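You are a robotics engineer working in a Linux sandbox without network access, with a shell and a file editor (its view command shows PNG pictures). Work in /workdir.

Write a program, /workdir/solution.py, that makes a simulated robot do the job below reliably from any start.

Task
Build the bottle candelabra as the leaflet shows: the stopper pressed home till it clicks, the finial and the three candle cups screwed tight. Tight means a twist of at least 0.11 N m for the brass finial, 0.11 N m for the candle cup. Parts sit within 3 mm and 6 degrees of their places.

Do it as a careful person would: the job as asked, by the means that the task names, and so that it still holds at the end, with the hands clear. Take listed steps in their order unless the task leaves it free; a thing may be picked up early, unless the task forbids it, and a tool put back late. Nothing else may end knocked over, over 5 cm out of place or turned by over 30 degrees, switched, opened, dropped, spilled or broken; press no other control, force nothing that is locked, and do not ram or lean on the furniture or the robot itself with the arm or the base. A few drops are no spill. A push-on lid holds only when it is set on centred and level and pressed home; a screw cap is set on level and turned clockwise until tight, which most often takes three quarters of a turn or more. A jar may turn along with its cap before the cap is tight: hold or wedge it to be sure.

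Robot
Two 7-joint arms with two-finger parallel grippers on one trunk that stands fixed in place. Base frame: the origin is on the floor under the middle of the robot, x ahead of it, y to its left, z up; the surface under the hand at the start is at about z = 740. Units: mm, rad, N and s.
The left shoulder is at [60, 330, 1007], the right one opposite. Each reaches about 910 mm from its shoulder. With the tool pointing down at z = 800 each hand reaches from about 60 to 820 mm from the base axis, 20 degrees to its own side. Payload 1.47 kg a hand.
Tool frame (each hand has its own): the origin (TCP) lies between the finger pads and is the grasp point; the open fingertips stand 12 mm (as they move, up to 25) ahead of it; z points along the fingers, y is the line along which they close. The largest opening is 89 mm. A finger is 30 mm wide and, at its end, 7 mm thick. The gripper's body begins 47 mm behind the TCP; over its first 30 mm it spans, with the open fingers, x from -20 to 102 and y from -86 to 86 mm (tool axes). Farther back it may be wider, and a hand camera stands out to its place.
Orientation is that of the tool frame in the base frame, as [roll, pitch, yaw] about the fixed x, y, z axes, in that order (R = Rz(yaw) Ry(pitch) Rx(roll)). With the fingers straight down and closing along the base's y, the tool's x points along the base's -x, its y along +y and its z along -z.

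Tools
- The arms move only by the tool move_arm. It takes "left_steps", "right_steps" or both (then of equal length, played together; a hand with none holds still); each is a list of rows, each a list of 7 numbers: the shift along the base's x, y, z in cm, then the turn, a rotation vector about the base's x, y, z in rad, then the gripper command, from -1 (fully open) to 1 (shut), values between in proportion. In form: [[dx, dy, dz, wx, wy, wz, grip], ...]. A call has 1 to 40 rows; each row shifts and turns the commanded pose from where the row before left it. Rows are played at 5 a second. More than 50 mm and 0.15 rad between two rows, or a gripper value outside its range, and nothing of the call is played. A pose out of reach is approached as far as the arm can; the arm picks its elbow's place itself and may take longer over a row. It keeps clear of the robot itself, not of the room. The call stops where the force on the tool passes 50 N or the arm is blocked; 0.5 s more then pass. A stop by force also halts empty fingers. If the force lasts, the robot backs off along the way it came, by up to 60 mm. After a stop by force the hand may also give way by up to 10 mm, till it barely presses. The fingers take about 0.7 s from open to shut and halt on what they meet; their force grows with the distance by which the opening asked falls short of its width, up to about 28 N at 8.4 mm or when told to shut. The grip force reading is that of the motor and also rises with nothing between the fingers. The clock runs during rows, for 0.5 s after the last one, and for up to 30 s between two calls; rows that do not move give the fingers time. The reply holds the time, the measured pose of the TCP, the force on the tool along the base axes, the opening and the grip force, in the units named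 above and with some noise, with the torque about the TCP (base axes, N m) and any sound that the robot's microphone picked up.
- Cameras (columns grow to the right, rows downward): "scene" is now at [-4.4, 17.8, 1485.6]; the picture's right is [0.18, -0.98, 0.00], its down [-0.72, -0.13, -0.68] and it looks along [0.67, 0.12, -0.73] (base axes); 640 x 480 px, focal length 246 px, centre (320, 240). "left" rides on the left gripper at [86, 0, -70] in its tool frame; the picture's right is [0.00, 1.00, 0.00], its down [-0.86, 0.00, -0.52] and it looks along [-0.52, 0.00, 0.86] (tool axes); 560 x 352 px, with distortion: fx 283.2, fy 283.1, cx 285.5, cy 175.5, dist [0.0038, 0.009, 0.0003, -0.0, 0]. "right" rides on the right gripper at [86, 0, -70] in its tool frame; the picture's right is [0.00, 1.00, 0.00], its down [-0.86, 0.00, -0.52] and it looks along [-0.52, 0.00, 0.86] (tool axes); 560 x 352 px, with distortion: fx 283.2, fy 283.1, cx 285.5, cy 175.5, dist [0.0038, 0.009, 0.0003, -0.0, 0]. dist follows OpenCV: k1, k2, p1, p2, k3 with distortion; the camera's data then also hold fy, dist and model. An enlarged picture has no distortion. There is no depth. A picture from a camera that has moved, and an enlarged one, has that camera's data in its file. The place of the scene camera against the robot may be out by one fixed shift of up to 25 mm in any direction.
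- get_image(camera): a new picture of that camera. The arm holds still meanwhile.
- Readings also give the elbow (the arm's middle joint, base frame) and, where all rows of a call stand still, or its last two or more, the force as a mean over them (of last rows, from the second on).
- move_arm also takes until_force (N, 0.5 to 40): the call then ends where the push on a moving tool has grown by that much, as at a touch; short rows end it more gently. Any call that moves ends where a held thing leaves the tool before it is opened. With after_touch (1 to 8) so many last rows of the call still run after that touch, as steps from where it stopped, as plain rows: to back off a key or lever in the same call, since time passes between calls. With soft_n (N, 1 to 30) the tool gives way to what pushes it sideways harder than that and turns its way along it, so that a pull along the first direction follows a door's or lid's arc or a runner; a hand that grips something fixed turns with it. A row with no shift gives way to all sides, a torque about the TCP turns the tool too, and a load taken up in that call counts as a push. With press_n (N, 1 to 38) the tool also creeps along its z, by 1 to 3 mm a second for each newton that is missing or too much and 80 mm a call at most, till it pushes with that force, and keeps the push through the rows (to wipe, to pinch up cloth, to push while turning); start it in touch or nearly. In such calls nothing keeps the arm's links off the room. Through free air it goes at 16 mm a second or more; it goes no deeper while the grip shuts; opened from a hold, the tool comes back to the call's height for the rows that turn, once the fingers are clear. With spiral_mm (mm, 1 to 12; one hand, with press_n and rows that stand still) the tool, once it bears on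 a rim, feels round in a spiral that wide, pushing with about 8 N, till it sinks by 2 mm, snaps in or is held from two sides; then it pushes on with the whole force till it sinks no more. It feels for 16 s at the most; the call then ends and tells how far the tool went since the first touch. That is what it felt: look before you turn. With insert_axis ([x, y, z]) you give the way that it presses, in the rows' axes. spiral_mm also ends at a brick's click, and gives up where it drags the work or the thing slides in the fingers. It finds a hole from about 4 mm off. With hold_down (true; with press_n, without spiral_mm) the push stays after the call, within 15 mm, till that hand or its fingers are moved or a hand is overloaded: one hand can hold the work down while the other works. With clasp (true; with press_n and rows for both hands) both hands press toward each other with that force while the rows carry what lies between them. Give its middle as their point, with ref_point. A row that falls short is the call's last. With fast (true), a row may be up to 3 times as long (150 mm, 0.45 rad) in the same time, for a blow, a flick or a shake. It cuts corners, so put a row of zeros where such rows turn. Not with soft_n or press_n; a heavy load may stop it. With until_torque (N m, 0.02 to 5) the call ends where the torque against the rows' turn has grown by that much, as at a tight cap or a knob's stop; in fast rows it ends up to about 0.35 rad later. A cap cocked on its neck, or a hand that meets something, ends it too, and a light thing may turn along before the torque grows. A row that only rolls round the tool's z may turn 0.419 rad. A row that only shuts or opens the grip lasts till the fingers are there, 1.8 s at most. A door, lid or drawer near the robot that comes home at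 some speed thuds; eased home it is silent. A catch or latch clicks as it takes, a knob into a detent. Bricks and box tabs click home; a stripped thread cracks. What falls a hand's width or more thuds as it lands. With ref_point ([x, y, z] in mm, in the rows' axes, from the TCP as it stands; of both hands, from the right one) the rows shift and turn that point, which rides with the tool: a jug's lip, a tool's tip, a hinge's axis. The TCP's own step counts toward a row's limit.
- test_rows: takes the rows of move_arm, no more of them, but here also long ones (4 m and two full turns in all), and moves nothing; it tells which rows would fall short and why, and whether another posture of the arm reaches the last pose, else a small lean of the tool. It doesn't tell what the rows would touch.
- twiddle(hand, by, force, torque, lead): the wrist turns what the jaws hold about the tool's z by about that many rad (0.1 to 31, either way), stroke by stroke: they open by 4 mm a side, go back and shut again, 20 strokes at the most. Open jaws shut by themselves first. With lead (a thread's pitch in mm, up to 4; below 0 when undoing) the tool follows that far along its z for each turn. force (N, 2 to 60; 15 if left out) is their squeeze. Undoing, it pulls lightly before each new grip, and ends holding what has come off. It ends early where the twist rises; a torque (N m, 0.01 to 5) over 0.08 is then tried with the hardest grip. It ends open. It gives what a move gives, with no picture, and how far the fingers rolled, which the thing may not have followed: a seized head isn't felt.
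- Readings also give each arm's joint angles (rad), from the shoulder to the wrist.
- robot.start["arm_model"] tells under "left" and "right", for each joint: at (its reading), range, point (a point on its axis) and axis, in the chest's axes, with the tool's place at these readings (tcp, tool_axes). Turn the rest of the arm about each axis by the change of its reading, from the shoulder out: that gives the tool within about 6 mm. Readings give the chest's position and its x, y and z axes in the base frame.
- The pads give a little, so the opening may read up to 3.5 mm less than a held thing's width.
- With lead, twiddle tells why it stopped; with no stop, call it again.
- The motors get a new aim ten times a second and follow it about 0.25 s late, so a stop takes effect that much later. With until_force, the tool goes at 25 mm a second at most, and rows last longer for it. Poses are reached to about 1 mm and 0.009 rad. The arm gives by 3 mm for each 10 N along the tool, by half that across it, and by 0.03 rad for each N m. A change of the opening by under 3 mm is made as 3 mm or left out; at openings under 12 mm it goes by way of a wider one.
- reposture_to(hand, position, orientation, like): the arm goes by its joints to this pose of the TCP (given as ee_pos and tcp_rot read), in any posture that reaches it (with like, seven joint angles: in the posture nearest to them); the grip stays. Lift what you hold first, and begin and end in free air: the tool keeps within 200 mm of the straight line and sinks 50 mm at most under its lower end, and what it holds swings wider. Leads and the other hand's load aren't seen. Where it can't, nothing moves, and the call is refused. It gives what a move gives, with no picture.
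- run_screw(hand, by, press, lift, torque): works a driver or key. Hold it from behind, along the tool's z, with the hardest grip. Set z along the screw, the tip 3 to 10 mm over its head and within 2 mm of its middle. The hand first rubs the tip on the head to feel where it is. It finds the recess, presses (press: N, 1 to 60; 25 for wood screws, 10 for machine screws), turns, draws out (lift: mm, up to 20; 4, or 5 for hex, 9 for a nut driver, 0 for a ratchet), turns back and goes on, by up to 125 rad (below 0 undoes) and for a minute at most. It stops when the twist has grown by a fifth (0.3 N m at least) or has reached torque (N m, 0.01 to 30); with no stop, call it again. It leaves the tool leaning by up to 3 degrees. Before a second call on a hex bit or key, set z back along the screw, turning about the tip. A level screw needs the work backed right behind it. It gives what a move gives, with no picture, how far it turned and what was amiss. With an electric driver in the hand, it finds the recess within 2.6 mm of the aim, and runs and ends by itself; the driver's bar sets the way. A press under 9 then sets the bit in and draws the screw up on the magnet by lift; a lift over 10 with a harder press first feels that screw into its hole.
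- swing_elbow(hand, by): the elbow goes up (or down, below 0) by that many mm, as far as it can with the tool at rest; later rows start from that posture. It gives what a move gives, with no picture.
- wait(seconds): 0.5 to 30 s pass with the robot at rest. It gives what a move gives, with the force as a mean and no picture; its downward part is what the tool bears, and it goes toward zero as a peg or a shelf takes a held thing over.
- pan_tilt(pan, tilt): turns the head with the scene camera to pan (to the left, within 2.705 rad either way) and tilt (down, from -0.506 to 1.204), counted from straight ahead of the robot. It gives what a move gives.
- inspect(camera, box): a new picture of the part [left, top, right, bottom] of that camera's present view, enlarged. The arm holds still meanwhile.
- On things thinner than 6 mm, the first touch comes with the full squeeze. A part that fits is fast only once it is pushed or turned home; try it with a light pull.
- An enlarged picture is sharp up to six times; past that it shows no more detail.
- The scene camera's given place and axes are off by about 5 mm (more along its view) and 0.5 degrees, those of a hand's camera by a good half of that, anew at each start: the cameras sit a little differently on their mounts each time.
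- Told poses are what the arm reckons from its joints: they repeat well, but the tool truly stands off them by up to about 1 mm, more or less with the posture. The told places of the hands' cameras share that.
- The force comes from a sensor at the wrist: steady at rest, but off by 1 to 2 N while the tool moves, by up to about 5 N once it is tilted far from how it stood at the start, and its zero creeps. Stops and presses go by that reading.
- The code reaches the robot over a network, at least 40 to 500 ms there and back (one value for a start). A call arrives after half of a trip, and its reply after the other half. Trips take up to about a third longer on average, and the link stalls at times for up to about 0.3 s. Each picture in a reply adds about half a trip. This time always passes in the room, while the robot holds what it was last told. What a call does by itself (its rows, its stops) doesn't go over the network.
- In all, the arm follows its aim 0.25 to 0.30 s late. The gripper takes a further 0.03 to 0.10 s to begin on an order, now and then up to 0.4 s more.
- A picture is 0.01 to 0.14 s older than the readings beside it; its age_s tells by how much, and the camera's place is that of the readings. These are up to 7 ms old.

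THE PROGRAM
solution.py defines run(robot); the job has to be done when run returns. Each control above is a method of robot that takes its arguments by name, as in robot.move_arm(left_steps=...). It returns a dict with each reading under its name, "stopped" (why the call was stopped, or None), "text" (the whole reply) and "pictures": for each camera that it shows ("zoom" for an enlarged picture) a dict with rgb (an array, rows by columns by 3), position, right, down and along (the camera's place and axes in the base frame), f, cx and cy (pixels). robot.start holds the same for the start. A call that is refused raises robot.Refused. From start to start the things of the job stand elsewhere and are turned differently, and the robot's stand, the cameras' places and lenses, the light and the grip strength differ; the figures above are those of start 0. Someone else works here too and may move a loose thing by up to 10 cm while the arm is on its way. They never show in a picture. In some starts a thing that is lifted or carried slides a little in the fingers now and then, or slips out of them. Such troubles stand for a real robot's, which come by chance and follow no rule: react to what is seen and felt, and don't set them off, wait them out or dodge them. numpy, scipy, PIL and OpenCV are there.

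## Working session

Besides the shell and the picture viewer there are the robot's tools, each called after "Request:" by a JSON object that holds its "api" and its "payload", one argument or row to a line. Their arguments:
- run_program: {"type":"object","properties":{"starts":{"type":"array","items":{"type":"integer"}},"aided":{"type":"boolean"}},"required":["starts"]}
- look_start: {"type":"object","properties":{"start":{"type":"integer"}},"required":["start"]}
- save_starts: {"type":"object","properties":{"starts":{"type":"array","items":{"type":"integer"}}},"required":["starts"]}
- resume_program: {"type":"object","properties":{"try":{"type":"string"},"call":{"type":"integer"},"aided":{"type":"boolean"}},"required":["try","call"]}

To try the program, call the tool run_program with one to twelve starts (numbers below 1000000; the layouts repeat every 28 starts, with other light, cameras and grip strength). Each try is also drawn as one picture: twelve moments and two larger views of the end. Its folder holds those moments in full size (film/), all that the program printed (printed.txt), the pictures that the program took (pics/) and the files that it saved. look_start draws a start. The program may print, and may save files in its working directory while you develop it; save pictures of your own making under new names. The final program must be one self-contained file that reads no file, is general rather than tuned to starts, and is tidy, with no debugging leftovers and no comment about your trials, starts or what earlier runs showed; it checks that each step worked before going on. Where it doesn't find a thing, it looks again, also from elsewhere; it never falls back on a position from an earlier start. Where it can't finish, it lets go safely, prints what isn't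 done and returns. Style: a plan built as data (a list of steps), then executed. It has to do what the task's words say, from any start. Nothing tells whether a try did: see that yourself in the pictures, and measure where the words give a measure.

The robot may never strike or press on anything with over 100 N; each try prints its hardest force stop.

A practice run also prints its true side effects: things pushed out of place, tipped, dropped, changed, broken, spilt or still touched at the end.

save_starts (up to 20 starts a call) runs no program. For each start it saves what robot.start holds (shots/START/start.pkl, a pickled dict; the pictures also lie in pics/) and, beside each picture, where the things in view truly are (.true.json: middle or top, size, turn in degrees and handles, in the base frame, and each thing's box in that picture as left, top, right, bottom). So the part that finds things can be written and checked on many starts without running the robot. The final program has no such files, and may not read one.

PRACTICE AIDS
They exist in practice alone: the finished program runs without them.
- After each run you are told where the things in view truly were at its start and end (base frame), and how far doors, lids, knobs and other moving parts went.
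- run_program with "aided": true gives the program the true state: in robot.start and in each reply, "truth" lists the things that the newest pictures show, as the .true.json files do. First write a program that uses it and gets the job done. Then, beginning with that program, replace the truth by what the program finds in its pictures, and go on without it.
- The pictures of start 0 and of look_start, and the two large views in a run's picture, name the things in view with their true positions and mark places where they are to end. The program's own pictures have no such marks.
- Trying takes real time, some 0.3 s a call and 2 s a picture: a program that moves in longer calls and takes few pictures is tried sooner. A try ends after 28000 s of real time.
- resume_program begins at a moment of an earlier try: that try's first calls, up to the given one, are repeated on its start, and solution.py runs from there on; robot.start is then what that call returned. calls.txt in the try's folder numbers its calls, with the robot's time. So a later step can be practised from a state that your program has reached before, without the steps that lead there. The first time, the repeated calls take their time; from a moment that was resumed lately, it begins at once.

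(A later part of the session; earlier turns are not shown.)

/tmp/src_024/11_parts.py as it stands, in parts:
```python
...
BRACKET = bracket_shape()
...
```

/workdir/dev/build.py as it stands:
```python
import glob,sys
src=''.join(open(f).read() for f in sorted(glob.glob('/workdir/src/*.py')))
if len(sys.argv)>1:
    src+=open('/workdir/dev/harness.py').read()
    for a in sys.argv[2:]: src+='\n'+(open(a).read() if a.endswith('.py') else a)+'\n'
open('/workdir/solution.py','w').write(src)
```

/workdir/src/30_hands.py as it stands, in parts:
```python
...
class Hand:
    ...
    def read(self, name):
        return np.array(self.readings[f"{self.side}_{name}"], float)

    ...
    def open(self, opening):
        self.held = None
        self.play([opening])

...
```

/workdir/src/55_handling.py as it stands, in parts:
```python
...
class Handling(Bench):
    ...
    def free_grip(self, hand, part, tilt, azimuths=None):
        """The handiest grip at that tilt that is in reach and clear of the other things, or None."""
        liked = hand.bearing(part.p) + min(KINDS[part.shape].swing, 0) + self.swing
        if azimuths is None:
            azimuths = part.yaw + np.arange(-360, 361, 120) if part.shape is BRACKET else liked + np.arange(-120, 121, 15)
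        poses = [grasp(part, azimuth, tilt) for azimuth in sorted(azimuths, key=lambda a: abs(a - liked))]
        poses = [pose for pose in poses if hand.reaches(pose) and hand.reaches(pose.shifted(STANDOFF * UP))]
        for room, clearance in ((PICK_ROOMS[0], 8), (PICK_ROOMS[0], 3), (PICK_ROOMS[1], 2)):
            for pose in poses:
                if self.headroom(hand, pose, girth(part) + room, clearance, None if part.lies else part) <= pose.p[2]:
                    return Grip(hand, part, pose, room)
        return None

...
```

```bash
cd /workdir && python3 - <<'E'
p='src/55_handling.py'; s=open(p).read()
s=s.replace("part.yaw + np.arange(-360, 361, 120) if part.shape is BRACKET","part.yaw + np.arange(-300, 301, 120) if part.shape is BRACKET")
open(p,'w').write(s)
E
diff <(cat /tmp/src_024/5*.py /tmp/src_024/6*.py) <(cat src/5*.py src/6*.py) | grep -n -i "bracket" | head -30; python3 dev/build.py dev "TRIES=3"; cat dev/mock1.py | head -120
```

```text
152:<         azimuths = part.yaw + np.arange(-300, 301, 120) if part.shape is BRACKET else liked + np.arange(-120, 121, 15)
164:>             azimuths = part.yaw + np.arange(-300, 301, 120) if part.shape is BRACKET else liked + np.arange(-120, 121, 15)
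357:>         if seen.shape is BRACKET:
365:>         if part.shape is BRACKET:
390:<         if place.shape is BRACKET:
398:<         """Sees from above where the bracket stands and how it is turned."""
399:<         bracket = self.body("bracket")
400:<         azimuth = hand.bearing(bracket.p)
401:<         self.travel(hand, Pose(bracket.at(165) - 70 * heading(azimuth), azimuth, 42), WIDE_OPEN)
402:<         variants = [bracket.turned(turn(UP, yaw), bracket.p) for yaw in range(5, 120, 5)]
403:<         bracket = self.locate(hand, bracket, FITTED_SLACK, least=LIKELY, variants=variants)
404:<         if not bracket:
405:<             raise Mishap("the bracket is not to be seen on the bottle")
406:<         self.anchor("bracket", bracket)
415:<             yaw = self.body("bracket").yaw
418:>             if not self.sits("bracket", side):
419:>                 self.built.append("bracket")
420:>                 raise Mishap("the bracket is not to be seen on the bottle")
421:>             bracket = self.body("bracket")
422:>             if abs(bracket.yaw) < 1.5:
425:<             self.anchor("bracket", self.body("bracket").turned(turn(UP, -yaw), self.body("bracket").p))
427:>             holder.play(helix(holder.aim, holder.aim.azimuth - bracket.yaw, self.body("bottle").p))
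428:>             self.anchor("bracket", bracket.turned(turn(UP, -bracket.yaw), bracket.p))
"""Dry run of the logic: perfect fits, a crude contact model."""
import pickle,json,sys,os,numpy as np
from scipy.spatial.transform import Rotation as Rot
os.makedirs('/tmp/mock',exist_ok=True); os.chdir('/tmp/mock')
G={'__name__':'sol'}; import types; m=types.ModuleType('sol'); sys.modules['sol']=m; G=m.__dict__
exec(compile(open('/workdir/solution.py').read(),'solution.py','exec'),G)
import traceback
class M:
    class Refused(Exception): pass
    def __init__(s):
        s.start=pickle.load(open('/workdir/shots/1/start.pkl','rb')); s.st=dict(s.start); s.worst=0; s.turned=0
    def move_arm(s,**k):
        s.st=dict(s.st,stopped=None,text=''); names=[f.name for f in traceback.extract_stack()]
        for h in('left','right'):
            rows=k.get(h+'_steps') or []; assert len(rows)<=40
            for r in rows:
                assert np.linalg.norm(r[:3])<=5.0001 and np.linalg.norm(r[3:6])<=.15 and abs(r[6])<=1,r
                s.st[h+'_ee_pos']=p=np.array(s.st[h+'_ee_pos'])+10*np.array(r[:3]); R=Rot.from_rotvec(r[3:6])*Rot.from_euler('xyz',s.st[h+'_tcp_rot'])
                s.st[h+'_tcp_rot']=R.as_euler('xyz'); d=np.linalg.norm(p-247*R.as_matrix()[:,2]-G['SHOULDERS'][h])
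                if d>715: print('REACH',h,p.round(),round(d),names[-4:])
                f=[f for f in traceback.walk_stack(sys._getframe()) if 'kind' in f[0].f_locals or f[0].f_code.co_name=='steady']
                w=58 if f and f[0][0].f_code.co_name=='steady' else f[0][0].f_locals['kind'].width if f else 20
                s.st[h+'_width']=(1-r[6])*44.5 if r[6]<1 else w; s.st['time']+=.2 if any(r[:6]) else .5
                if 'screw_tight' in names and r[6]==1 and r[5]<0: s.turned-=np.degrees(r[5])
            if not rows: continue
            if 'set_on' in names: s.turned=0
            s.st[h+'_ft_force']=[0,0,-3 if 'thread_catches' in names and rows[0][2]>0.05 else 3 if 'thread_catches' in names else 0]
            s.st[h+'_torque']=[0,0,.2*(s.turned>2100 and rows[-1][6]==1 and 'tighten' in names)]
            if s.turned>2100 and k.get('until_torque'): s.st['stopped']='torque'
            if 'press_home' in names: s.st['text']='heard: snap'
        s.st['time']+=.8
        return s.st
    def get_image(s,camera): return dict(s.st,pictures=s.start['pictures'])
    def inspect(s,camera,box):
        assert 0<=box[0]<box[2]<=560.001 and 0<=box[1]<box[3]<=352.001,box
        return dict(s.st,pictures={'zoom':s.start['pictures'][camera]})
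B=G['Body']; Z=748.6
home={G['FOOT']:[(685,70,Z)],G['BOTTLE']:[(710,210,Z)],G['STOPPER']:[(575,205,751)],G['FINIAL']:[(570,135,Z)],G['BRACKET']:[(645,315,757)],
 G['PAN']:[(575,y,Z) for y in(-65,-143,-221)],G['CUP']:[(647,y,Z) for y in(-75,-145,-215)],G['CANDLE']:[(725,y,Z) for y in(-80,-145,-210)]}
G['Bench'].sightings=lambda s,views,shape,fallen=False:[B(shape,np.array(p,float),match=.9) for p in home[shape]]
G['best_fit']=G['fit']=lambda view,body,*a,**k:G['replace'](body,match=.9)
if 'DEV' in G: G['DEV']['save']=False
r=M(); G['run'](r); print('time',r.st['time'])
```

Request:
{"api": "run_program", "payload": {
  "starts": [1,7,9,10],
  "aided": true
}}

```text
start 1: the program ran to its end; ended at 565 s after 294 calls; force stops 0; side effects: none; picture: runs/026_start1/film.png
truly, at the start (base frame, mm): small banded bottle middle [710.0, 210.0, 824.0], turned 0.0 degrees; three-armed bracket middle [663.0, 315.0, 775.0], turned -90.0 degrees; drip pan middle [575.0, -65.0, 754.0], turned 0.0 degrees; short red candle middle [725.0, -80.0, 784.0], turned 0.0 degrees; drip pan middle [575.0, -143.0, 754.0], turned 0.0 degrees; short red candle middle [725.0, -145.0, 784.0], turned 0.0 degrees; drip pan middle [575.0, -221.0, 754.0], turned 0.0 degrees; short red candle middle [725.0, -210.0, 784.0], turned 0.0 degrees; brass stopper middle [575.0, 205.0, 779.0], turned 0.0 degrees; brass finial middle [570.0, 135.0, 765.0], turned 0.0 degrees; candle cup middle [647.0, -75.0, 765.0], turned 0.0 degrees; candle cup middle [647.0, -145.0, 765.0], turned 0.0 degrees; candle cup middle [647.0, -215.0, 765.0], turned 0.0 degrees; work board middle [650.0, 70.0, 756.0], turned -90.0 degrees; iron foot middle [685.0, 70.0, 766.0], turned -90.0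 degrees
truly, at the end (base frame, mm): small banded bottle middle [685.0, 69.0, 834.0], turned -13.0 degrees; three-armed bracket middle [703.0, 70.0, 939.0], turned -90.0 degrees; drip pan middle [757.0, 70.0, 954.0], turned -12.0 degrees; short red candle middle [725.0, -80.0, 784.0], turned 0.0 degrees; drip pan middle [649.0, 133.0, 955.0], turned 4.0 degrees; short red candle middle [725.0, -145.0, 784.0], turned 0.0 degrees; drip pan middle [649.0, 8.0, 955.0], turned 18.0 degrees; short red candle middle [725.0, -210.0, 784.0], turned 0.0 degrees; brass stopper middle [685.0, 69.0, 915.0], turned 5.0 degrees; brass finial middle [685.0, 69.0, 953.0], turned -113.0 degrees; candle cup middle [757.0, 69.0, 971.0], turned 159.0 degrees; candle cup middle [647.0, -145.0, 765.0], turned 0.0 degrees; candle cup middle [647.0, -215.0, 765.0], turned 0.0 degrees; folded yellow t-shirt middle [668.0, 608.0, 771.0], turned -89.0 degrees; tea towel middle [677.0, -489.0, 761.0], its own corners [[565.0, -495.0, 741.0], [656.0, -537.0, 741.0], [805.0, -512.0, 741.0], [662.0, -516.0, 799.0]], 20% lying open; folded yellow t-shirt middle [679.0, 601.0, 750.0], turned -91.0 degrees
Trying to screw cup 1 tight: the fingers missed the cup.
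Going clear: the right hand did not get there: stopped in row 13 (right hand): the arm was blocked; the commanded pose is now the measured one.
Going clear: the right hand did not get there: stopped in row 1 (right hand): the arm was blocked (forearm on something outside); the commanded pose is now the measured one.
Trying to screw cup 1 tight: the fingers missed the cup.
Going clear: the right hand did not get there: stopped in row 13 (right hand): the arm was blocked; the commanded pose is now the measured one.
Trying to screw cup 1 tight: the fingers missed the cup.
Not done: screw cup 1 tight; start cup 2 on its thread; screw cup 2 tight; start cup 3 on its thread; screw cup 3 tight; square the bracket for the candles; stand candle 1 in its cup; stand candle 2 in its cup; stand candle 3 in its cup; check the candelabra and go clear.

start 7: the program ran to its end; ended at 560 s after 204 calls; force stops 0; side effects: none; picture: runs/026_start7/film.png
truly, at the start (base frame, mm): small banded bottle middle [710.0, 210.0, 824.0], turned 0.0 degrees; three-armed bracket middle [663.0, 315.0, 775.0], turned -90.0 degrees; drip pan middle [575.0, -65.0, 754.0], turned 0.0 degrees; short red candle middle [725.0, -80.0, 784.0], turned 0.0 degrees; drip pan middle [575.0, -143.0, 754.0], turned 0.0 degrees; short red candle middle [725.0, -145.0, 784.0], turned 0.0 degrees; drip pan middle [575.0, -221.0, 754.0], turned 0.0 degrees; short red candle middle [725.0, -210.0, 784.0], turned 0.0 degrees; brass stopper middle [575.0, 205.0, 779.0], turned 0.0 degrees; brass finial middle [570.0, 135.0, 765.0], turned 0.0 degrees; candle cup middle [647.0, -75.0, 765.0], turned 0.0 degrees; candle cup middle [647.0, -145.0, 765.0], turned 0.0 degrees; candle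 cup middle [647.0, -215.0, 765.0], turned 0.0 degrees; work board middle [650.0, 70.0, 756.0], turned -90.0 degrees; iron foot middle [685.0, 70.0, 766.0], turned -90.0 degrees
truly, at the end (base frame, mm): small banded bottle middle [685.0, 70.0, 834.0], turned -13.0 degrees; three-armed bracket middle [704.0, 69.0, 939.0], turned -90.0 degrees; drip pan middle [757.0, 69.0, 955.0], turned -13.0 degrees; short red candle middle [725.0, -80.0, 784.0], turned 0.0 degrees; drip pan middle [651.0, 132.0, 955.0], turned 18.0 degrees; short red candle middle [725.0, -145.0, 784.0], turned 0.0 degrees; drip pan middle [575.0, -221.0, 754.0], turned 0.0 degrees; short red candle middle [725.0, -210.0, 784.0], turned 0.0 degrees; brass stopper middle [685.0, 70.0, 915.0], turned 6.0 degrees; brass finial middle [685.0, 70.0, 953.0], turned -114.0 degrees; candle cup middle [647.0, -75.0, 765.0], turned 0.0 degrees; candle cup middle [647.0, -145.0, 765.0], turned 0.0 degrees; candle cup middle [647.0, -215.0, 765.0], turned 0.0 degrees; folded yellow t-shirt middle [668.0, 608.0, 771.0], turned -89.0 degrees; tea towel middle [677.0, -489.0, 761.0], its own corners [[565.0, -495.0, 741.0], [656.0, -537.0, 741.0], [805.0, -512.0, 741.0], [662.0, -516.0, 799.0]], 20% lying open; folded yellow t-shirt middle [679.0, 601.0, 750.0], turned -91.0 degrees
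Trying to set pan 3 on its stud: the pan is not where it was seen.
Trying to set pan 3 on its stud: the right hand did not get there: stopped in row 6 (right hand): the arm was blocked (forearm on something outside); the commanded pose is now the measured one.
Trying to set pan 3 on its stud: the pan is not where it was seen.
Not done: set pan 3 on its stud; start cup 1 on its thread; screw cup 1 tight; start cup 2 on its thread; screw cup 2 tight; start cup 3 on its thread; screw cup 3 tight; square the bracket for the candles; stand candle 1 in its cup; stand candle 2 in its cup; stand candle 3 in its cup; check the candelabra and go clear.

start 9: the program ran to its end; ended at 576 s after 297 calls; force stops 0; side effects: none; picture: runs/026_start9/film.png
truly, at the start (base frame, mm): small banded bottle middle [710.0, 210.0, 824.0], turned 0.0 degrees; three-armed bracket middle [663.0, 315.0, 775.0], turned -90.0 degrees; drip pan middle [575.0, -65.0, 754.0], turned 0.0 degrees; short red candle middle [725.0, -80.0, 784.0], turned 0.0 degrees; drip pan middle [575.0, -143.0, 754.0], turned 0.0 degrees; short red candle middle [725.0, -145.0, 784.0], turned 0.0 degrees; drip pan middle [575.0, -221.0, 754.0], turned 0.0 degrees; short red candle middle [725.0, -210.0, 784.0], turned 0.0 degrees; brass stopper middle [575.0, 205.0, 779.0], turned 0.0 degrees; brass finial middle [570.0, 135.0, 765.0], turned 0.0 degrees; candle cup middle [647.0, -75.0, 765.0], turned 0.0 degrees; candle cup middle [647.0, -145.0, 765.0], turned 0.0 degrees; candle cup middle [647.0, -215.0, 765.0], turned 0.0 degrees; work board middle [650.0, 70.0, 756.0], turned -90.0 degrees; iron foot middle [685.0, 70.0, 766.0], turned -90.0 degrees
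truly, at the end (base frame, mm): small banded bottle middle [685.0, 69.0, 834.0], turned -12.0 degrees; three-armed bracket middle [703.0, 70.0, 939.0], turned -90.0 degrees; drip pan middle [757.0, 70.0, 954.0], turned -12.0 degrees; short red candle middle [725.0, -80.0, 784.0], turned 0.0 degrees; drip pan middle [649.0, 131.0, 955.0], turned 18.0 degrees; short red candle middle [725.0, -145.0, 784.0], turned 0.0 degrees; drip pan middle [650.0, 8.0, 955.0], turned 19.0 degrees; short red candle middle [725.0, -210.0, 784.0], turned 0.0 degrees; brass stopper middle [685.0, 69.0, 915.0], turned 6.0 degrees; brass finial middle [685.0, 69.0, 953.0], turned 168.0 degrees; candle cup middle [757.0, 69.0, 971.0], turned 159.0 degrees; candle cup middle [647.0, -145.0, 765.0], turned 0.0 degrees; candle cup middle [647.0, -215.0, 765.0], turned 0.0 degrees; folded yellow t-shirt middle [668.0, 608.0, 771.0], turned -89.0 degrees; tea towel middle [677.0, -489.0, 761.0], its own corners [[565.0, -495.0, 741.0], [656.0, -537.0, 741.0], [805.0, -512.0, 741.0], [662.0, -516.0, 799.0]], 20% lying open; folded yellow t-shirt middle [679.0, 601.0, 750.0], turned -91.0 degrees
Trying to screw cup 1 tight: the fingers missed the cup.
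Trying to screw cup 1 tight: the fingers missed the cup.
Trying to screw cup 1 tight: the fingers missed the cup.
Not done: screw cup 1 tight; start cup 2 on its thread; screw cup 2 tight; start cup 3 on its thread; screw cup 3 tight; square the bracket for the candles; stand candle 1 in its cup; stand candle 2 in its cup; stand candle 3 in its cup; check the candelabra and go clear.

start 10: the program ran to its end; ended at 595 s after 301 calls; force stops 0; side effects: none; picture: runs/026_start10/film.png
truly, at the start (base frame, mm): small banded bottle middle [710.0, 210.0, 824.0], turned 0.0 degrees; three-armed bracket middle [663.0, 315.0, 775.0], turned -90.0 degrees; drip pan middle [575.0, -65.0, 754.0], turned 0.0 degrees; short red candle middle [725.0, -80.0, 784.0], turned 0.0 degrees; drip pan middle [575.0, -143.0, 754.0], turned 0.0 degrees; short red candle middle [725.0, -145.0, 784.0], turned 0.0 degrees; drip pan middle [575.0, -221.0, 754.0], turned 0.0 degrees; short red candle middle [725.0, -210.0, 784.0], turned 0.0 degrees; brass stopper middle [575.0, 205.0, 779.0], turned 0.0 degrees; brass finial middle [570.0, 135.0, 765.0], turned 0.0 degrees; candle cup middle [647.0, -75.0, 765.0], turned 0.0 degrees; candle cup middle [647.0, -145.0, 765.0], turned 0.0 degrees; candle cup middle [647.0, -215.0, 765.0], turned 0.0 degrees; work board middle [650.0, 70.0, 756.0], turned -90.0 degrees; iron foot middle [685.0, 70.0, 766.0], turned -90.0 degrees
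truly, at the end (base frame, mm): small banded bottle middle [685.0, 71.0, 834.0], turned -11.0 degrees; three-armed bracket middle [703.0, 71.0, 939.0], turned -89.0 degrees; drip pan middle [757.0, 73.0, 954.0], turned -11.0 degrees; short red candle middle [725.0, -80.0, 784.0], turned 0.0 degrees; drip pan middle [649.0, 133.0, 955.0], turned 8.0 degrees; short red candle middle [725.0, -145.0, 784.0], turned 0.0 degrees; drip pan middle [651.0, 9.0, 955.0], turned 21.0 degrees; short red candle middle [725.0, -210.0, 784.0], turned 0.0 degrees; brass stopper middle [685.0, 71.0, 915.0], turned 7.0 degrees; brass finial middle [685.0, 71.0, 953.0], turned 156.0 degrees; candle cup middle [757.0, 72.0, 971.0], turned 174.0 degrees; candle cup middle [647.0, -145.0, 765.0], turned 0.0 degrees; candle cup middle [647.0, -215.0, 765.0], turned 0.0 degrees; folded yellow t-shirt middle [668.0, 608.0, 771.0], turned -89.0 degrees; tea towel middle [677.0, -489.0, 761.0], its own corners [[565.0, -495.0, 741.0], [656.0, -537.0, 741.0], [805.0, -512.0, 741.0], [662.0, -516.0, 799.0]], 20% lying open; folded yellow t-shirt middle [679.0, 601.0, 750.0], turned -91.0 degrees
Trying to screw cup 1 tight: the fingers missed the cup.
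Going clear: the right hand did not get there: stopped in row 11 (right hand): the arm was blocked; the commanded pose is now the measured one.
Trying to screw cup 1 tight: the fingers missed the cup.
Trying to screw cup 1 tight: the fingers missed the cup.
Going clear: the right hand did not get there: stopped in row 13 (right hand): the arm was blocked (forearm on something outside); the commanded pose is now the measured one.
Going clear: the right hand did not get there: stopped in row 2 (right hand): the arm was blocked; the commanded pose is now the measured one.
Not done: screw cup 1 tight; start cup 2 on its thread; screw cup 2 tight; start cup 3 on its thread; screw cup 3 tight; square the bracket for the candles; stand candle 1 in its cup; stand candle 2 in its cup; stand candle 3 in its cup; check the candelabra and go clear.
```

```bash
cd /workdir; awk '/== 8/{f=1} f' runs/026_start1/log.txt | head -130 | cut -c1-230
```

```text
== 8 square the bracket for the pans (call 142, t 318)
#143 [319] release_bottle r1 p=[683.6 70.3 815.1] e=[0.0 0.2 0.0] az=0.3 t=74.7 F=[-0.9 0.0 0.4] T=[-0.01 0.05 0.00] w=88.5  
#144 [322] release_bottle r7 p=[558.3 68.8 850.5] e=[-0.3 -0.2 0.4] az=0.3 t=74.8 F=[-0.9 0.1 0.4] T=[-0.01 0.05 -0.02] w=88.5  
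#145 [326] travel r13 p=[419.7 -339.2 1040.0] e=[-0.3 0.8 0.0] az=-0.5 t=42.0 F=[-0.5 -0.1 0.4] T=[0.00 0.01 0.01] w=88.5  
#146 [329] travel l10 p=[627.6 93.5 1086.6] e=[-0.1 0.1 0.3] az=-22.5 t=41.7 F=[0.0 -0.3 0.4] T=[0.07 0.00 0.05] w=88.9  
   L24 look_over BRACKET m=0.87 p=[684.9 70.2 919.9] d=[-0.1 0.6 -0.9] lean=0.3 yaw=0.2 tool=[-64.7 -0.6 165.6] | true [686 70] z[920 958] yaw -90.0 tilt 0
== 9 set pan 1 on its stud (call 147, t 329)
#148 [335] travel l12 p=[420.0 440.0 1040.1] e=[0.0 0.0 0.1] az=0.2 t=41.8 F=[0.1 -0.1 0.1] T=[0.04 0.00 0.03] w=88.9  
#149 [340] travel r12 p=[574.5 -65.8 829.0] e=[-0.1 0.0 0.3] az=41.8 t=42.2 F=[-0.8 0.0 0.4] T=[-0.04 -0.03 -0.06] w=71.8  
   L25 pick_up PAN m=1.00 p=[575.9 -66.4 748.3] d=[-1.8 -3.4 -0.6] lean=0.4 yaw=0.1 tool=[-53.8 1.4 60.2] | true [575 -65] z[749 760] yaw 0.0 tilt 0
#151 [341] settle r1 p=[572.5 -68.8 828.7] e=[-0.3 0.4 0.6] az=41.7 t=42.2 F=[-0.7 -0.1 0.3] T=[-0.02 -0.04 -0.05] w=71.8  
#152 [342] settle r1 p=[572.8 -69.5 827.3] e=[0.0 -0.3 -0.8] az=42.3 t=41.9 F=[-0.7 0.0 0.3] T=[-0.03 -0.03 -0.06] w=71.8  
#153 [343] settle r1 p=[573.0 -69.6 828.4] e=[0.2 -0.4 0.3] az=42.3 t=41.9 F=[-0.8 0.1 0.3] T=[-0.03 -0.05 -0.08] w=71.8  
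#154 [344] settle r1 p=[573.1 -68.4 828.4] e=[0.3 0.8 0.3] az=42.2 t=41.8 F=[-0.7 0.3 0.5] T=[-0.07 -0.02 -0.07] w=71.8  
#155 [346] descend r11 p=[573.1 -69.6 777.9] e=[0.3 -0.4 -0.2] az=42.3 t=42.2 F=[-0.5 0.0 0.5] T=[-0.04 0.00 -0.04] w=71.8  
   L26 pick_up PAN m=1.00 p=[575.8 -67.1 747.9] d=[-0.1 -0.8 -0.4] lean=0.5 yaw=0.1 tool=[-17.5 0.0 24.7] | true [575 -65] z[749 760] yaw 0.0 tilt 0
#157 [349] pick_up r1 p=[572.8 -69.6 778.0] e=[0.0 -0.4 -0.1] az=42.3 t=42.1 F=[-0.6 0.0 0.6] T=[-0.04 -0.01 -0.04] w=47.6  
#158 [353] travel r19 p=[726.1 52.9 999.7] e=[0.1 -0.0 -0.2] az=30.1 t=41.8 F=[-0.7 -0.1 0.3] T=[-0.02 -0.02 -0.04] w=47.6   | true [729 55] z[971 982] yaw -13.0 tilt 1
   L27 line_up PAN m=0.98 p=[729.2 54.6 969.6] d=[-0.2 0.2 -0.0] lean=0.3 yaw=-12.1 tool=[-17.4 -0.0 24.9] | true [729 55] z[971 982] yaw -13.0 tilt 1
   L28 line_up STUD m=0.82 p=[758.1 70.4 918.2] d=[1.1 -0.0 -2.6] lean=0.5 yaw=0.2 tool=[-27.1 0.6 85.1] | true [758 70] z[920 958] yaw -90.0 tilt 0
#161 [356] line_up r2 p=[755.2 67.9 997.0] e=[0.1 -0.5 -0.4] az=30.3 t=42.3 F=[-0.8 0.1 0.1] T=[-0.03 -0.05 -0.06] w=47.6   | true [758 70] z[969 980] yaw -12.0 tilt 0
#162 [357] settle r1 p=[755.2 67.9 988.8] e=[0.1 -0.5 -0.1] az=30.3 t=42.3 F=[-0.7 -0.3 0.5] T=[0.00 -0.01 -0.03] w=47.6   | true [758 70] z[961 972] yaw -12.0 tilt 0
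#163 [358] settle r1 p=[755.2 68.0 988.8] e=[0.1 -0.4 -0.1] az=29.5 t=42.0 F=[-0.8 0.0 0.5] T=[-0.03 -0.02 -0.05] w=47.6   | true [758 70] z[960 972] yaw -13.0 tilt 1
#164 [358] settle r1 p=[754.6 69.0 988.7] e=[-0.5 0.6 -0.2] az=29.6 t=42.1 F=[-0.8 0.2 0.3] T=[-0.04 -0.04 -0.07] w=47.6   | true [758 71] z[961 972] yaw -13.0 tilt 0
#165 [359] settle r1 p=[754.7 69.0 988.7] e=[-0.4 0.6 -0.2] az=30.1 t=41.7 F=[-0.7 0.1 0.2] T=[-0.04 -0.03 -0.06] w=47.6   | true [758 71] z[960 972] yaw -13.0 tilt 0
#166 [362] descend r9 p=[755.1 67.9 977.1] e=[-0.0 -0.5 0.8] az=30.0 t=42.0 F=[-0.7 0.2 1.2] T=[-0.02 -0.03 -0.05] w=47.6   | true [758 70] z[949 960] yaw -13.0 tilt 1
#167 [363] set_on r1 p=[755.5 67.7 976.4] e=[0.4 -0.7 0.1] az=29.8 t=41.9 F=[-0.6 0.0 0.5] T=[-0.02 -0.02 -0.04] w=71.0  
   L29 set_on PAN m=1.00 p=[758.4 69.9 946.8] d=[-0.0 0.3 -0.1] lean=0.6 yaw=-12.2 tool=[-17.1 -0.6 24.4] | true [758 70] z[949 960] yaw -13.0 tilt 0
== 10 set pan 2 on its stud (call 168, t 363)
#169 [368] travel r18 p=[574.1 -144.2 828.6] e=[0.4 -0.4 -0.2] az=35.2 t=41.9 F=[-1.0 -0.1 0.3] T=[-0.01 -0.06 -0.05] w=71.0  
   L30 pick_up PAN m=1.00 p=[574.1 -142.7 748.1] d=[-3.1 -1.3 -1.0] lean=0.3 yaw=0.0 tool=[-53.1 -1.5 60.5] | true [575 -143] z[749 760] yaw 0.0 tilt 0
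#171 [370] settle r1 p=[571.2 -145.5 829.2] e=[0.6 -0.4 1.3] az=35.1 t=41.9 F=[-0.9 0.1 0.4] T=[-0.02 -0.05 -0.06] w=71.0  
#172 [370] settle r1 p=[570.3 -145.8 826.8] e=[-0.3 -0.7 -1.1] az=35.2 t=41.9 F=[-0.9 0.0 0.5] T=[-0.03 -0.05 -0.06] w=71.0  
#173 [371] settle r1 p=[571.3 -144.4 827.8] e=[0.7 0.7 -0.1] az=34.6 t=42.1 F=[-0.9 0.0 0.4] T=[-0.03 -0.05 -0.06] w=71.0  
#174 [372] settle r1 p=[570.3 -145.3 828.0] e=[-0.3 -0.2 0.1] az=35.0 t=41.9 F=[-1.0 -0.2 0.4] T=[-0.01 -0.08 -0.05] w=71.0  
#175 [375] descend r11 p=[570.2 -144.8 777.8] e=[-0.4 0.3 -0.1] az=35.1 t=42.1 F=[-0.8 0.2 0.5] T=[-0.04 -0.04 -0.06] w=71.0  
   L31 pick_up PAN m=1.00 p=[574.0 -142.9 747.7] d=[-0.1 -0.2 -0.4] lean=0.4 yaw=0.1 tool=[-17.1 0.7 25.1] | true [575 -143] z[749 760] yaw 0.0 tilt 0
#177 [377] pick_up r1 p=[570.4 -145.0 777.8] e=[-0.2 0.1 -0.1] az=35.1 t=42.1 F=[-0.7 -0.1 0.4] T=[-0.01 -0.04 -0.05] w=48.0  
#178 [381] travel r16 p=[619.3 111.3 999.7] e=[-0.9 0.7 -0.3] az=38.3 t=42.1 F=[-1.1 0.1 0.4] T=[-0.04 -0.07 -0.09] w=48.0   | true [622 114] z[971 982] yaw 3.0 tilt 0
   L32 line_up PAN m=0.98 p=[622.5 114.0 969.5] d=[-0.3 0.5 -0.0] lean=0.7 yaw=3.2 tool=[-17.1 -0.1 25.2] | true [622 114] z[971 982] yaw 3.0 tilt 0
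   L33 line_up STUD m=0.82 p=[649.6 133.0 918.3] d=[0.8 0.5 -2.5] lean=0.4 yaw=0.2 tool=[-27.0 1.8 85.4] | true [650 132] z[920 958] yaw -90.0 tilt 0
#181 [383] line_up r2 p=[646.3 130.8 997.4] e=[-0.3 0.5 -0.1] az=38.4 t=42.5 F=[-1.0 0.2 0.2] T=[-0.04 -0.07 -0.09] w=48.0   | true [649 134] z[969 981] yaw 3.0 tilt 0
#182 [384] settle r1 p=[646.7 130.2 989.1] e=[0.1 -0.1 0.1] az=38.4 t=42.5 F=[-0.8 0.4 0.3] T=[-0.06 -0.05 -0.09] w=48.0   | true [650 133] z[960 972] yaw 3.0 tilt 0
#183 [386] descend r9 p=[646.6 130.5 977.1] e=[0.0 0.2 0.6] az=38.4 t=42.3 F=[-1.0 0.2 1.5] T=[-0.04 -0.03 -0.07] w=48.0   | true [650 133] z[949 960] yaw 3.0 tilt 0
#184 [387] set_on r1 p=[646.4 130.5 976.5] e=[-0.2 0.2 0.0] az=37.8 t=42.3 F=[-0.9 0.1 0.2] T=[-0.02 -0.07 -0.07] w=71.0  
   L34 set_on PAN m=0.98 p=[650.1 133.0 947.1] d=[0.1 -0.1 0.2] lean=0.4 yaw=3.2 tool=[-16.5 0.2 24.8] | true [650 133] z[949 960] yaw 3.0 tilt 0
== 11 set pan 3 on its stud (call 185, t 387)
#186 [393] travel r20 p=[571.5 -220.2 827.9] e=[-0.5 -0.0 -0.5] az=12.1 t=42.1 F=[-0.9 0.1 0.4] T=[-0.03 -0.06 -0.04] w=71.0  
   L35 pick_up PAN m=0.99 p=[574.0 -221.2 747.7] d=[-2.1 -1.8 -1.0] lean=0.1 yaw=-0.0 tool=[-52.1 1.5 61.0] | true [575 -221] z[749 760] yaw 0.0 tilt 0
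#188 [394] settle r1 p=[569.4 -221.7 827.6] e=[-0.5 0.3 0.2] az=12.2 t=42.1 F=[-0.9 0.4 0.2] T=[-0.05 -0.07 -0.07] w=71.0  
#189 [395] settle r1 p=[569.6 -221.9 827.6] e=[-0.3 0.1 0.2] az=12.2 t=42.1 F=[-0.8 0.1 0.2] T=[-0.02 -0.05 -0.04] w=71.0  
#190 [396] settle r1 p=[571.1 -222.0 827.6] e=[1.2 0.0 0.2] az=11.6 t=41.6 F=[-0.8 0.0 0.4] T=[-0.02 -0.04 -0.03] w=71.0  
#191 [397] settle r1 p=[569.6 -222.6 826.7] e=[-0.3 -0.6 -0.7] az=12.1 t=42.1 F=[-0.8 0.0 0.6] T=[-0.01 -0.01 -0.04] w=71.0  
#192 [399] descend r10 p=[569.4 -221.2 777.4] e=[-0.5 0.8 -0.0] az=12.2 t=42.0 F=[-1.0 0.2 0.3] T=[-0.03 -0.08 -0.05] w=71.0  
   L36 pick_up PAN m=1.00 p=[573.8 -221.0 747.3] d=[-0.2 0.2 -0.4] lean=0.3 yaw=-0.0 tool=[-16.9 0.8 25.3] | true [575 -221] z[749 760] yaw 0.0 tilt 0
#194 [401] pick_up r1 p=[569.4 -221.8 777.5] e=[-0.5 0.2 0.1] az=12.7 t=42.0 F=[-0.9 0.3 0.5] T=[-0.05 -0.05 -0.06] w=48.0  
#195 [405] travel r11 p=[616.8 -9.2 1000.2] e=[-0.7 1.0 0.2] az=30.4 t=42.0 F=[-0.9 0.0 0.2] T=[-0.02 -0.06 -0.05] w=48.0   | true [621 -7] z[971 982] yaw 18.0 tilt 0
   L37 line_up PAN m=0.98 p=[620.8 -7.0 969.9] d=[-0.1 0.2 -0.1] lean=0.4 yaw=17.7 tool=[-16.9 -0.1 25.6] | true [621 -7] z[971 982] yaw 18.0 tilt 0
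   L38 line_up STUD m=0.78 p=[649.7 8.4 918.5] d=[0.5 0.7 -2.3] lean=0.4 yaw=0.2 tool=[-26.9 1.1 85.7] | true [650 8] z[920 958] yaw -90.0 tilt 0
#198 [407] line_up r2 p=[646.0 6.1 997.6] e=[0.1 0.3 -0.2] az=30.3 t=42.0 F=[-0.9 0.2 0.1] T=[-0.04 -0.07 -0.07] w=48.0   | true [649 9] z[969 980] yaw 18.0 tilt 0
#199 [408] settle r1 p=[645.7 6.4 989.5] e=[-0.2 0.6 0.2] az=30.3 t=42.0 F=[-0.8 0.5 -0.2] T=[-0.05 -0.08 -0.09] w=48.0   | true [649 9] z[960 972] yaw 18.0 tilt 0
#200 [409] settle r1 p=[646.1 5.0 989.1] e=[0.2 -0.8 -0.2] az=29.8 t=42.7 F=[-1.0 0.2 0.3] T=[-0.04 -0.06 -0.09] w=48.0   | true [650 8] z[960 972] yaw 17.0 tilt 1
#201 [410] settle r1 p=[645.6 6.5 989.2] e=[-0.3 0.7 -0.1] az=29.8 t=42.2 F=[-0.8 0.1 0.1] T=[-0.04 -0.07 -0.07] w=48.0   | true [649 9] z[960 972] yaw 17.0 tilt 0
#202 [410] settle r1 p=[645.7 5.5 989.2] e=[-0.2 -0.3 -0.1] az=29.9 t=42.0 F=[-0.8 0.1 0.1] T=[-0.03 -0.07 -0.07] w=48.0   | true [650 8] z[960 972] yaw 17.0 tilt 0
#203 [413] descend r9 p=[646.1 6.1 977.8] e=[0.2 0.3 1.0] az=29.8 t=42.2 F=[-0.8 -0.4 1.4] T=[-0.06 -0.04 -0.07] w=48.0   | true [650 9] z[949 960] yaw 17.0 tilt 0
#204 [414] set_on r1 p=[646.0 6.3 976.6] e=[0.1 0.5 -0.2] az=29.8 t=42.2 F=[-0.6 0.1 0.2] T=[-0.02 -0.05 -0.05] w=71.0  
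   L39 set_on PAN m=0.99 p=[650.0 8.7 947.3] d=[-0.1 0.2 -0.1] lean=0.5 yaw=17.1 tool=[-16.2 -0.0 24.8] | true [650 9] z[949 960] yaw 17.0 tilt 0
== 12 start cup 1 on its thread (call 205, t 414)
#206 [419] travel r16 p=[646.2 -77.9 841.2] e=[-0.2 0.0 -0.4] az=53.2 t=42.1 F=[-0.9 0.4 0.4] T=[-0.09 -0.07 -0.12] w=48.8  
   L40 pick_up CUP m=0.97 p=[646.6 -74.6 747.6] d=[-3.1 -1.0 -1.3] lean=0.6 yaw=0.1 tool=[-60.6 -1.8 71.3] | true [647 -75] z[749 782] yaw 0.0 tilt 0
#208 [420] settle r1 p=[643.3 -79.1 840.4] e=[-0.2 -0.1 0.1] az=53.2 t=42.1 F=[-0.6 0.3 0.2] T=[-0.05 -0.05 -0.08] w=48.8  
#209 [423] descend r11 p=[644.1 -79.2 790.8] e=[0.6 -0.2 0.5] az=53.7 t=42.1 F=[-0.8 0.1 0.4] T=[-0.05 -0.06 -0.09] w=48.8  
   L41 pick_up CUP m=0.94 p=[646.5 -75.0 747.2] d=[-0.1 -0.4 -0.4] lean=0.5 yaw=0.1 tool=[-25.7 -0.6 35.6] | true [647 -75] z[749 782] yaw 0.0 tilt 0
#211 [424] pick_up r1 p=[643.7 -79.1 790.9] e=[0.2 -0.1 0.6] az=53.7 t=42.0 F=[-1.0 0.1 0.2] T=[-0.03 -0.06 -0.09] w=25.7  
#212 [428] travel r15 p=[741.5 37.7 1013.4] e=[-0.1 0.7 -0.1] az=65.1 t=41.7 F=[-0.9 0.4 0.0] T=[-0.09 -0.07 -0.10] w=25.7   | true [743 42] z[972 1005] yaw 11.0 tilt 0
#213 [432] travel l12 p=[559.1 68.8 849.0] e=[0.1 -0.5 0.0] az=-0.0 t=74.8 F=[-0.2 -0.2 0.3] T=[0.05 0.02 0.03] w=88.9  
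   L42 steady BOTTLE m=0.96 p=[685.8 69.6 758.2] d=[1.8 -0.1 -0.8] lean=0.4 yaw=0.0 tool=[-54.5 -0.9 146.0] | true [686 70] z[759 909] yaw -12.0 tilt 0
#215 [434] steady l7 p=[683.0 69.3 813.4] e=[0.5 -0.4 0.2] az=0.0 t=74.8 F=[0.1 -0.5 0.2] T=[0.05 0.02 0.08] w=88.9  
#216 [435] settle l1 p=[681.7 69.6 813.4] e=[-0.8 -0.1 0.2] az=0.6 t=75.3 F=[0.0 -0.3 0.3] T=[0.05 0.03 0.05] w=88.9  
#217 [436] settle l1 p=[682.9 70.1 812.7] e=[0.4 0.4 -0.5] az=-0.0 t=74.8 F=[0.0 -0.3 0.3] T=[0.05 0.02 0.05] w=88.9  
#218 [436] settle l1 p=[682.9 70.1 813.7] e=[0.4 0.4 0.5] az=-0.0 t=74.8 F=[0.1 -0.2 0.2] T=[0.05 0.01 0.03] w=88.9  
#219 [438] steady l1 p=[682.1 70.0 813.7] e=[-0.8 -0.1 0.0] az=0.0 t=75.1 F=[-0.2 -0.1 0.1] T=[0.05 -0.01 0.03] w=57.3  
   L43 line_up CUP m=0.94 p=[743.3 41.5 969.7] d=[-0.0 -0.2 -0.1] lean=0.6 yaw=11.3 tool=[-25.8 -0.2 35.7] | true [743 41] z[972 1005] yaw 11.0 tilt 0
   L44 line_up STUD m=0.91 p=[757.6 70.2 920.8] d=[0.6 -0.3 0.0] lean=0.4 yaw=0.2 tool=[-34.3 0.7 93.5] | true [758 70] z[920 958] yaw -90.0 tilt 0
#222 [441] line_up r2 p=[755.8 65.4 1013.7] e=[-0.0 -0.2 0.1] az=65.0 t=41.7 F=[-0.7 0.2 -0.3] T=[-0.06 -0.06 -0.09] w=25.7   | true [758 69] z[972 1005] yaw 11.0 tilt 0
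#223 [442] settle r1 p=[755.7 66.2 1004.9] e=[-0.1 0.6 -0.2] az=64.9 t=41.7 F=[-1.0 -0.1 -0.3] T=[-0.03 -0.10 -0.10] w=25.7   | true [757 70] z[963 996] yaw 11.0 tilt 0
#224 [442] settle r1 p=[755.7 65.4 1006.2] e=[-0.1 -0.2 1.1] az=65.1 t=42.4 F=[-1.1 0.3 -0.3] T=[-0.06 -0.10 -0.13] w=25.7   | true [758 70] z[964 998] yaw 11.0 tilt 0
#225 [443] settle r1 p=[756.5 65.7 1004.7] e=[0.7 0.1 -0.4] az=64.5 t=41.7 F=[-0.9 0.2 -0.2] T=[-0.06 -0.08 -0.10] w=25.7   | true [758 70] z[963 996] yaw 11.0 tilt 0
#226 [444] settle r1 p=[755.9 65.4 1004.5] e=[0.1 -0.2 -0.6] az=64.9 t=42.0 F=[-0.6 0.2 -0.4] T=[-0.04 -0.06 -0.08] w=25.7   | true [758 69] z[963 996] yaw 11.0 tilt 0
#227 [445] descend r3 p=[755.3 65.0 1001.8] e=[-0.5 -0.6 0.5] az=64.9 t=41.7 F=[-0.8 0.2 -0.7] T=[-0.02 -0.08 -0.10] w=25.7   | true [757 69] z[960 993] yaw 11.0 tilt 0
#228 [446] thread_catches r1 p=[755.5 65.7 1001.1] e=[-0.3 0.1 0.8] az=64.9 t=41.7 F=[-0.8 0.3 -0.3] T=[-0.06 -0.07 -0.10] w=25.7   | true [757 70] z[959 993] yaw 11.0 tilt 0
#229 [447] thread_catches r1 p=[755.7 65.7 999.8] e=[-0.1 0.1 0.5] az=64.9 t=41.7 F=[-0.6 0.1 -0.1] T=[-0.05 -0.05 -0.08] w=25.7   | true [757 70] z[958 991] yaw 11.0 tilt 0
#230 [448] thread_catches r1 p=[755.9 65.8 998.7] e=[0.1 0.2 0.4] az=64.9 t=41.7 F=[-0.4 0.2 -0.2] T=[-0.02 -0.05 -0.08] w=25.7   | true [757 70] z[957 990] yaw 11.0 tilt 0
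#231 [449] thread_catches r1 p=[755.9 65.9 997.4] e=[0.1 0.3 0.1] az=64.9 t=41.8 F=[0.7 1.2 -0.4] T=[0.00 -0.14 -0.10] w=25.7   | true [758 70] z[955 988] yaw 11.0 tilt 0
#232 [449] thread_catches r1 p=[755.8 65.8 997.4] e=[-0.0 0.2 1.1] az=65.0 t=41.7 F=[-0.3 0.2 -0.6] T=[-0.03 -0.09 -0.08] w=25.7   | true [758 70] z[955 988] yaw 11.0 tilt 0
#233 [450] thread_catches r1 p=[755.9 65.8 997.3] e=[0.1 0.2 2.0] az=64.9 t=41.8 F=[-0.3 0.3 1.6] T=[-0.02 -0.07 -0.10] w=25.7   | true [758 70] z[955 988] yaw 11.0 tilt 0
#234 [452] thread_catches r10 p=[752.6 68.7 996.3] e=[-0.2 -1.9 1.2] az=14.6 t=42.0 F=[0.6 1.4 2.1] T=[0.08 -0.12 -0.03] w=25.7   | true [758 69] z[955 988] yaw -39.0 tilt 0
#235 [454] thread_catches r2 p=[752.0 67.7 996.8] e=[-0.8 -2.9 -1.3] az=14.6 t=42.0 F=[0.2 1.9 -1.8] T=[0.12 -0.16 -0.05] w=25.7   | true [757 68] z[956 989] yaw -39.0 tilt 0
#236 [455] thread_catches r2 p=[752.0 66.9 997.7] e=[-0.8 -3.7 -3.4] az=14.4 t=41.8 F=[-2.4 2.1 -7.4] T=[0.08 0.01 0.01] w=25.7   | true [757 68] z[956 990] yaw -39.0 tilt 1
#237 [456] ease r1 p=[751.3 65.6 997.3] e=[-0.7 -1.3 -0.4] az=14.5 t=42.0 F=[0.0 3.9 -4.2] T=[0.24 -0.10 -0.07] w=25.7   | true [756 66] z[956 990] yaw -39.0 tilt 1
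#238 [457] set_on r1 p=[751.6 66.4 997.3] e=[-0.4 -0.5 -0.4] az=14.6 t=42.0 F=[-0.8 0.1 0.4] T=[-0.02 -0.06 -0.04] w=37.4  
   L45 set_on CUP m=0.99 p=[757.4 70.6 952.5] d=[1.6 3.2 -1.0] lean=0.3 yaw=-39.2 tool=[-25.1 -2.1 37.8] | true [758 70] z[955 988] yaw -39.0 tilt 0
== 13 screw cup 1 tight (call 239, t 457)
   L46 screw_tight CUP m=0.99 p=[757.5 70.5 952.7] d=[0.5 0.0 -4.8] lean=0.3 yaw=0.2 tool=[-24.9 -2.0 37.7] | true [758 70] z[955 988] yaw -39.0 tilt 0
#241 [459] settle r1 p=[752.5 67.3 995.4] e=[0.2 -4.0 0.1] az=14.6 t=42.0 F=[-0.7 0.0 0.2] T=[-0.02 -0.05 -0.03] w=37.4  
#242 [460] settle r4 p=[752.9 67.0 996.2] e=[0.6 -4.3 0.9] az=14.0 t=41.9 F=[-0.9 0.0 0.1] T=[-0.01 -0.08 -0.04] w=37.4  
#243 [461] settle r4 p=[752.6 67.3 996.1] e=[0.3 -4.0 0.8] az=14.0 t=41.9 F=[-0.9 0.0 0.1] T=[0.00 -0.09 -0.04] w=37.4  
#244 [462] settle r4 p=[751.6 66.2 995.9] e=[-0.7 -5.1 0.6] az=13.7 t=41.9 F=[-0.8 0.2 0.5] T=[-0.04 -0.04 -0.05] w=37.4  
#245 [465] screw_tight r10 p=[755.5 65.1 996.7] e=[-0.2 -0.4 1.4] az=69.3 t=42.3 F=[0.8 0.5 2.3] T=[-0.01 -0.06 -0.10] w=25.4  
#246 [467] screw_tight r11 p=[752.4 69.1 995.7] e=[0.1 -2.2 0.6] az=14.7 t=42.4 F=[0.0 0.4 1.8] T=[0.02 -0.03 -0.07] w=25.4  
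#247 [470] screw_tight r13 p=[754.0 62.8 995.5] e=[-1.7 -2.7 0.4] az=71.8 t=42.4 F=[-0.6 0.2 0.4] T=[-0.05 -0.06 -0.08] w=37.1  
   MISHAP the fingers missed the cup
#248 [471] recover r1 p=[753.9 62.6 995.5] e=[-1.8 -2.9 0.4] az=71.7 t=42.4 F=[-0.7 0.1 0.2] T=[-0.04 -0.07 -0.09] w=61.2  
#249 [475] travel r17 p=[535.4 -193.9 1024.4] e=[115.4 146.1 -15.6] az=27.3 t=43.1 F=[-0.7 1.2 0.3] T=[-0.12 -0.04 -0.13] w=61.2 row 13 (right hand): the arm was blocked; the commanded pose is now the measure the right forearm lea
   MISHAP the right hand did not get there: stopped in row 13 (right hand): the arm was blocked; the commanded pose is now the measured one
#250 [476] travel r6 p=[535.7 -194.6 1023.5] e=[115.7 145.4 -16.5] az=27.2 t=43.1 F=[-1.0 0.2 0.3] T=[-0.04 -0.08 -0.08] w=61.2 row 1 (right hand): the arm was blocked (forearm on something outside); the com the right forearm lean
   MISHAP the right hand did not get there: stopped in row 1 (right hand): the arm was blocked (forearm on something outside); the commanded pose is now the measured one
#251 [478] travel r6 p=[419.6 -340.0 1039.9] e=[-0.4 0.0 -0.1] az=0.3 t=41.9 F=[-0.7 0.4 0.5] T=[-0.04 -0.04 -0.05] w=61.2  hardest press of base, trunk or arm so far: 40 N stops so far: 2 
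#252 [479] release_bottle l1 p=[681.3 69.6 813.6] e=[-1.6 -0.5 -0.1] az=-0.0 t=75.1 F=[0.0 0.0 0.1] T=[0.04 0.01 0.00] w=88.5  hardest press of base, trunk or arm so far: 40 N stops so far: 2 
#253 [482] release_bottle l7 p=[556.6 69.8 848.9] e=[-1.3 -0.3 0.2] az=-0.0 t=75.1 F=[-0.1 -0.3 0.1] T=[0.05 -0.01 0.03] w=88.5  hardest press of base, trunk or arm so far: 40 N stops so far: 2 
#254 [485] travel l12 p=[417.6 440.1 1039.7] e=[-2.4 0.1 -0.3] az=0.2 t=42.1 F=[0.0 -0.1 0.0] T=[0.03 -0.01 0.02] w=88.5  hardest press of base, trunk or arm so far: 40 N stops so far: 2 
#255 [490] travel r16 p=[754.3 67.3 1000.2] e=[-0.5 1.6 0.0] az=64.8 t=41.8 F=[-0.7 0.6 0.5] T=[-0.10 -0.06 -0.11] w=47.2  hardest press of base, trunk or arm so far: 40 N stops so far: 2 
#256 [493] travel l12 p=[557.4 69.3 848.7] e=[-1.6 0.0 -0.3] az=0.1 t=75.4 F=[-0.4 -0.4 0.1] T=[0.06 0.00 0.05] w=88.5  hardest press of base, trunk or arm so far: 40 N stops so far: 2 
   L47 steady BOTTLE m=0.94 p=[685.1 69.3 758.2] d=[1.1 -0.4 -0.8] lean=0.4 yaw=0.0 tool=[-55.4 0.6 146.4] | true [685 69] z[759 909] yaw -13.0 tilt 0
#258 [495] steady l7 p=[680.3 69.1 812.7] e=[-1.5 -0.4 -0.5] az=0.1 t=75.4 F=[-0.5 -0.2 -0.1] T=[0.05 -0.03 0.02] w=88.5  hardest press of base, trunk or arm so far: 40 N stops so far: 2 
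#259 [496] settle l1 p=[681.3 69.1 813.9] e=[-0.5 -0.4 0.7] az=0.2 t=74.9 F=[-0.3 -0.3 0.1] T=[0.05 -0.01 0.04] w=88.5  hardest press of base, trunk or arm so far: 40 N stops so far: 2 
#260 [497] settle l1 p=[682.3 69.7 812.9] e=[0.5 0.2 -0.3] az=0.2 t=74.9 F=[-0.2 -0.3 0.2] T=[0.06 0.01 0.04] w=88.5  hardest press of base, trunk or arm so far: 40 N stops so far: 2 
#261 [498] settle l1 p=[681.4 69.4 812.9] e=[-0.4 -0.1 -0.3] az=0.6 t=74.9 F=[-0.2 -0.1 0.1] T=[0.05 -0.01 0.02] w=88.5  hardest press of base, trunk or arm so far: 40 N stops so far: 2 
#262 [500] steady l1 p=[681.4 69.4 813.1] e=[0.0 0.0 0.2] az=0.5 t=74.9 F=[-0.3 -0.3 0.0] T=[0.05 -0.01 0.03] w=57.3  hardest press of base, trunk or arm so far: 40 N stops so far: 2 
   L48 screw_tight CUP m=0.97 p=[757.1 70.4 952.8] d=[0.1 -0.0 -4.7] lean=0.4 yaw=0.2 tool=[-27.8 0.0 38.5] | true [757 70] z[955 988] yaw -90.0 tilt 0
```

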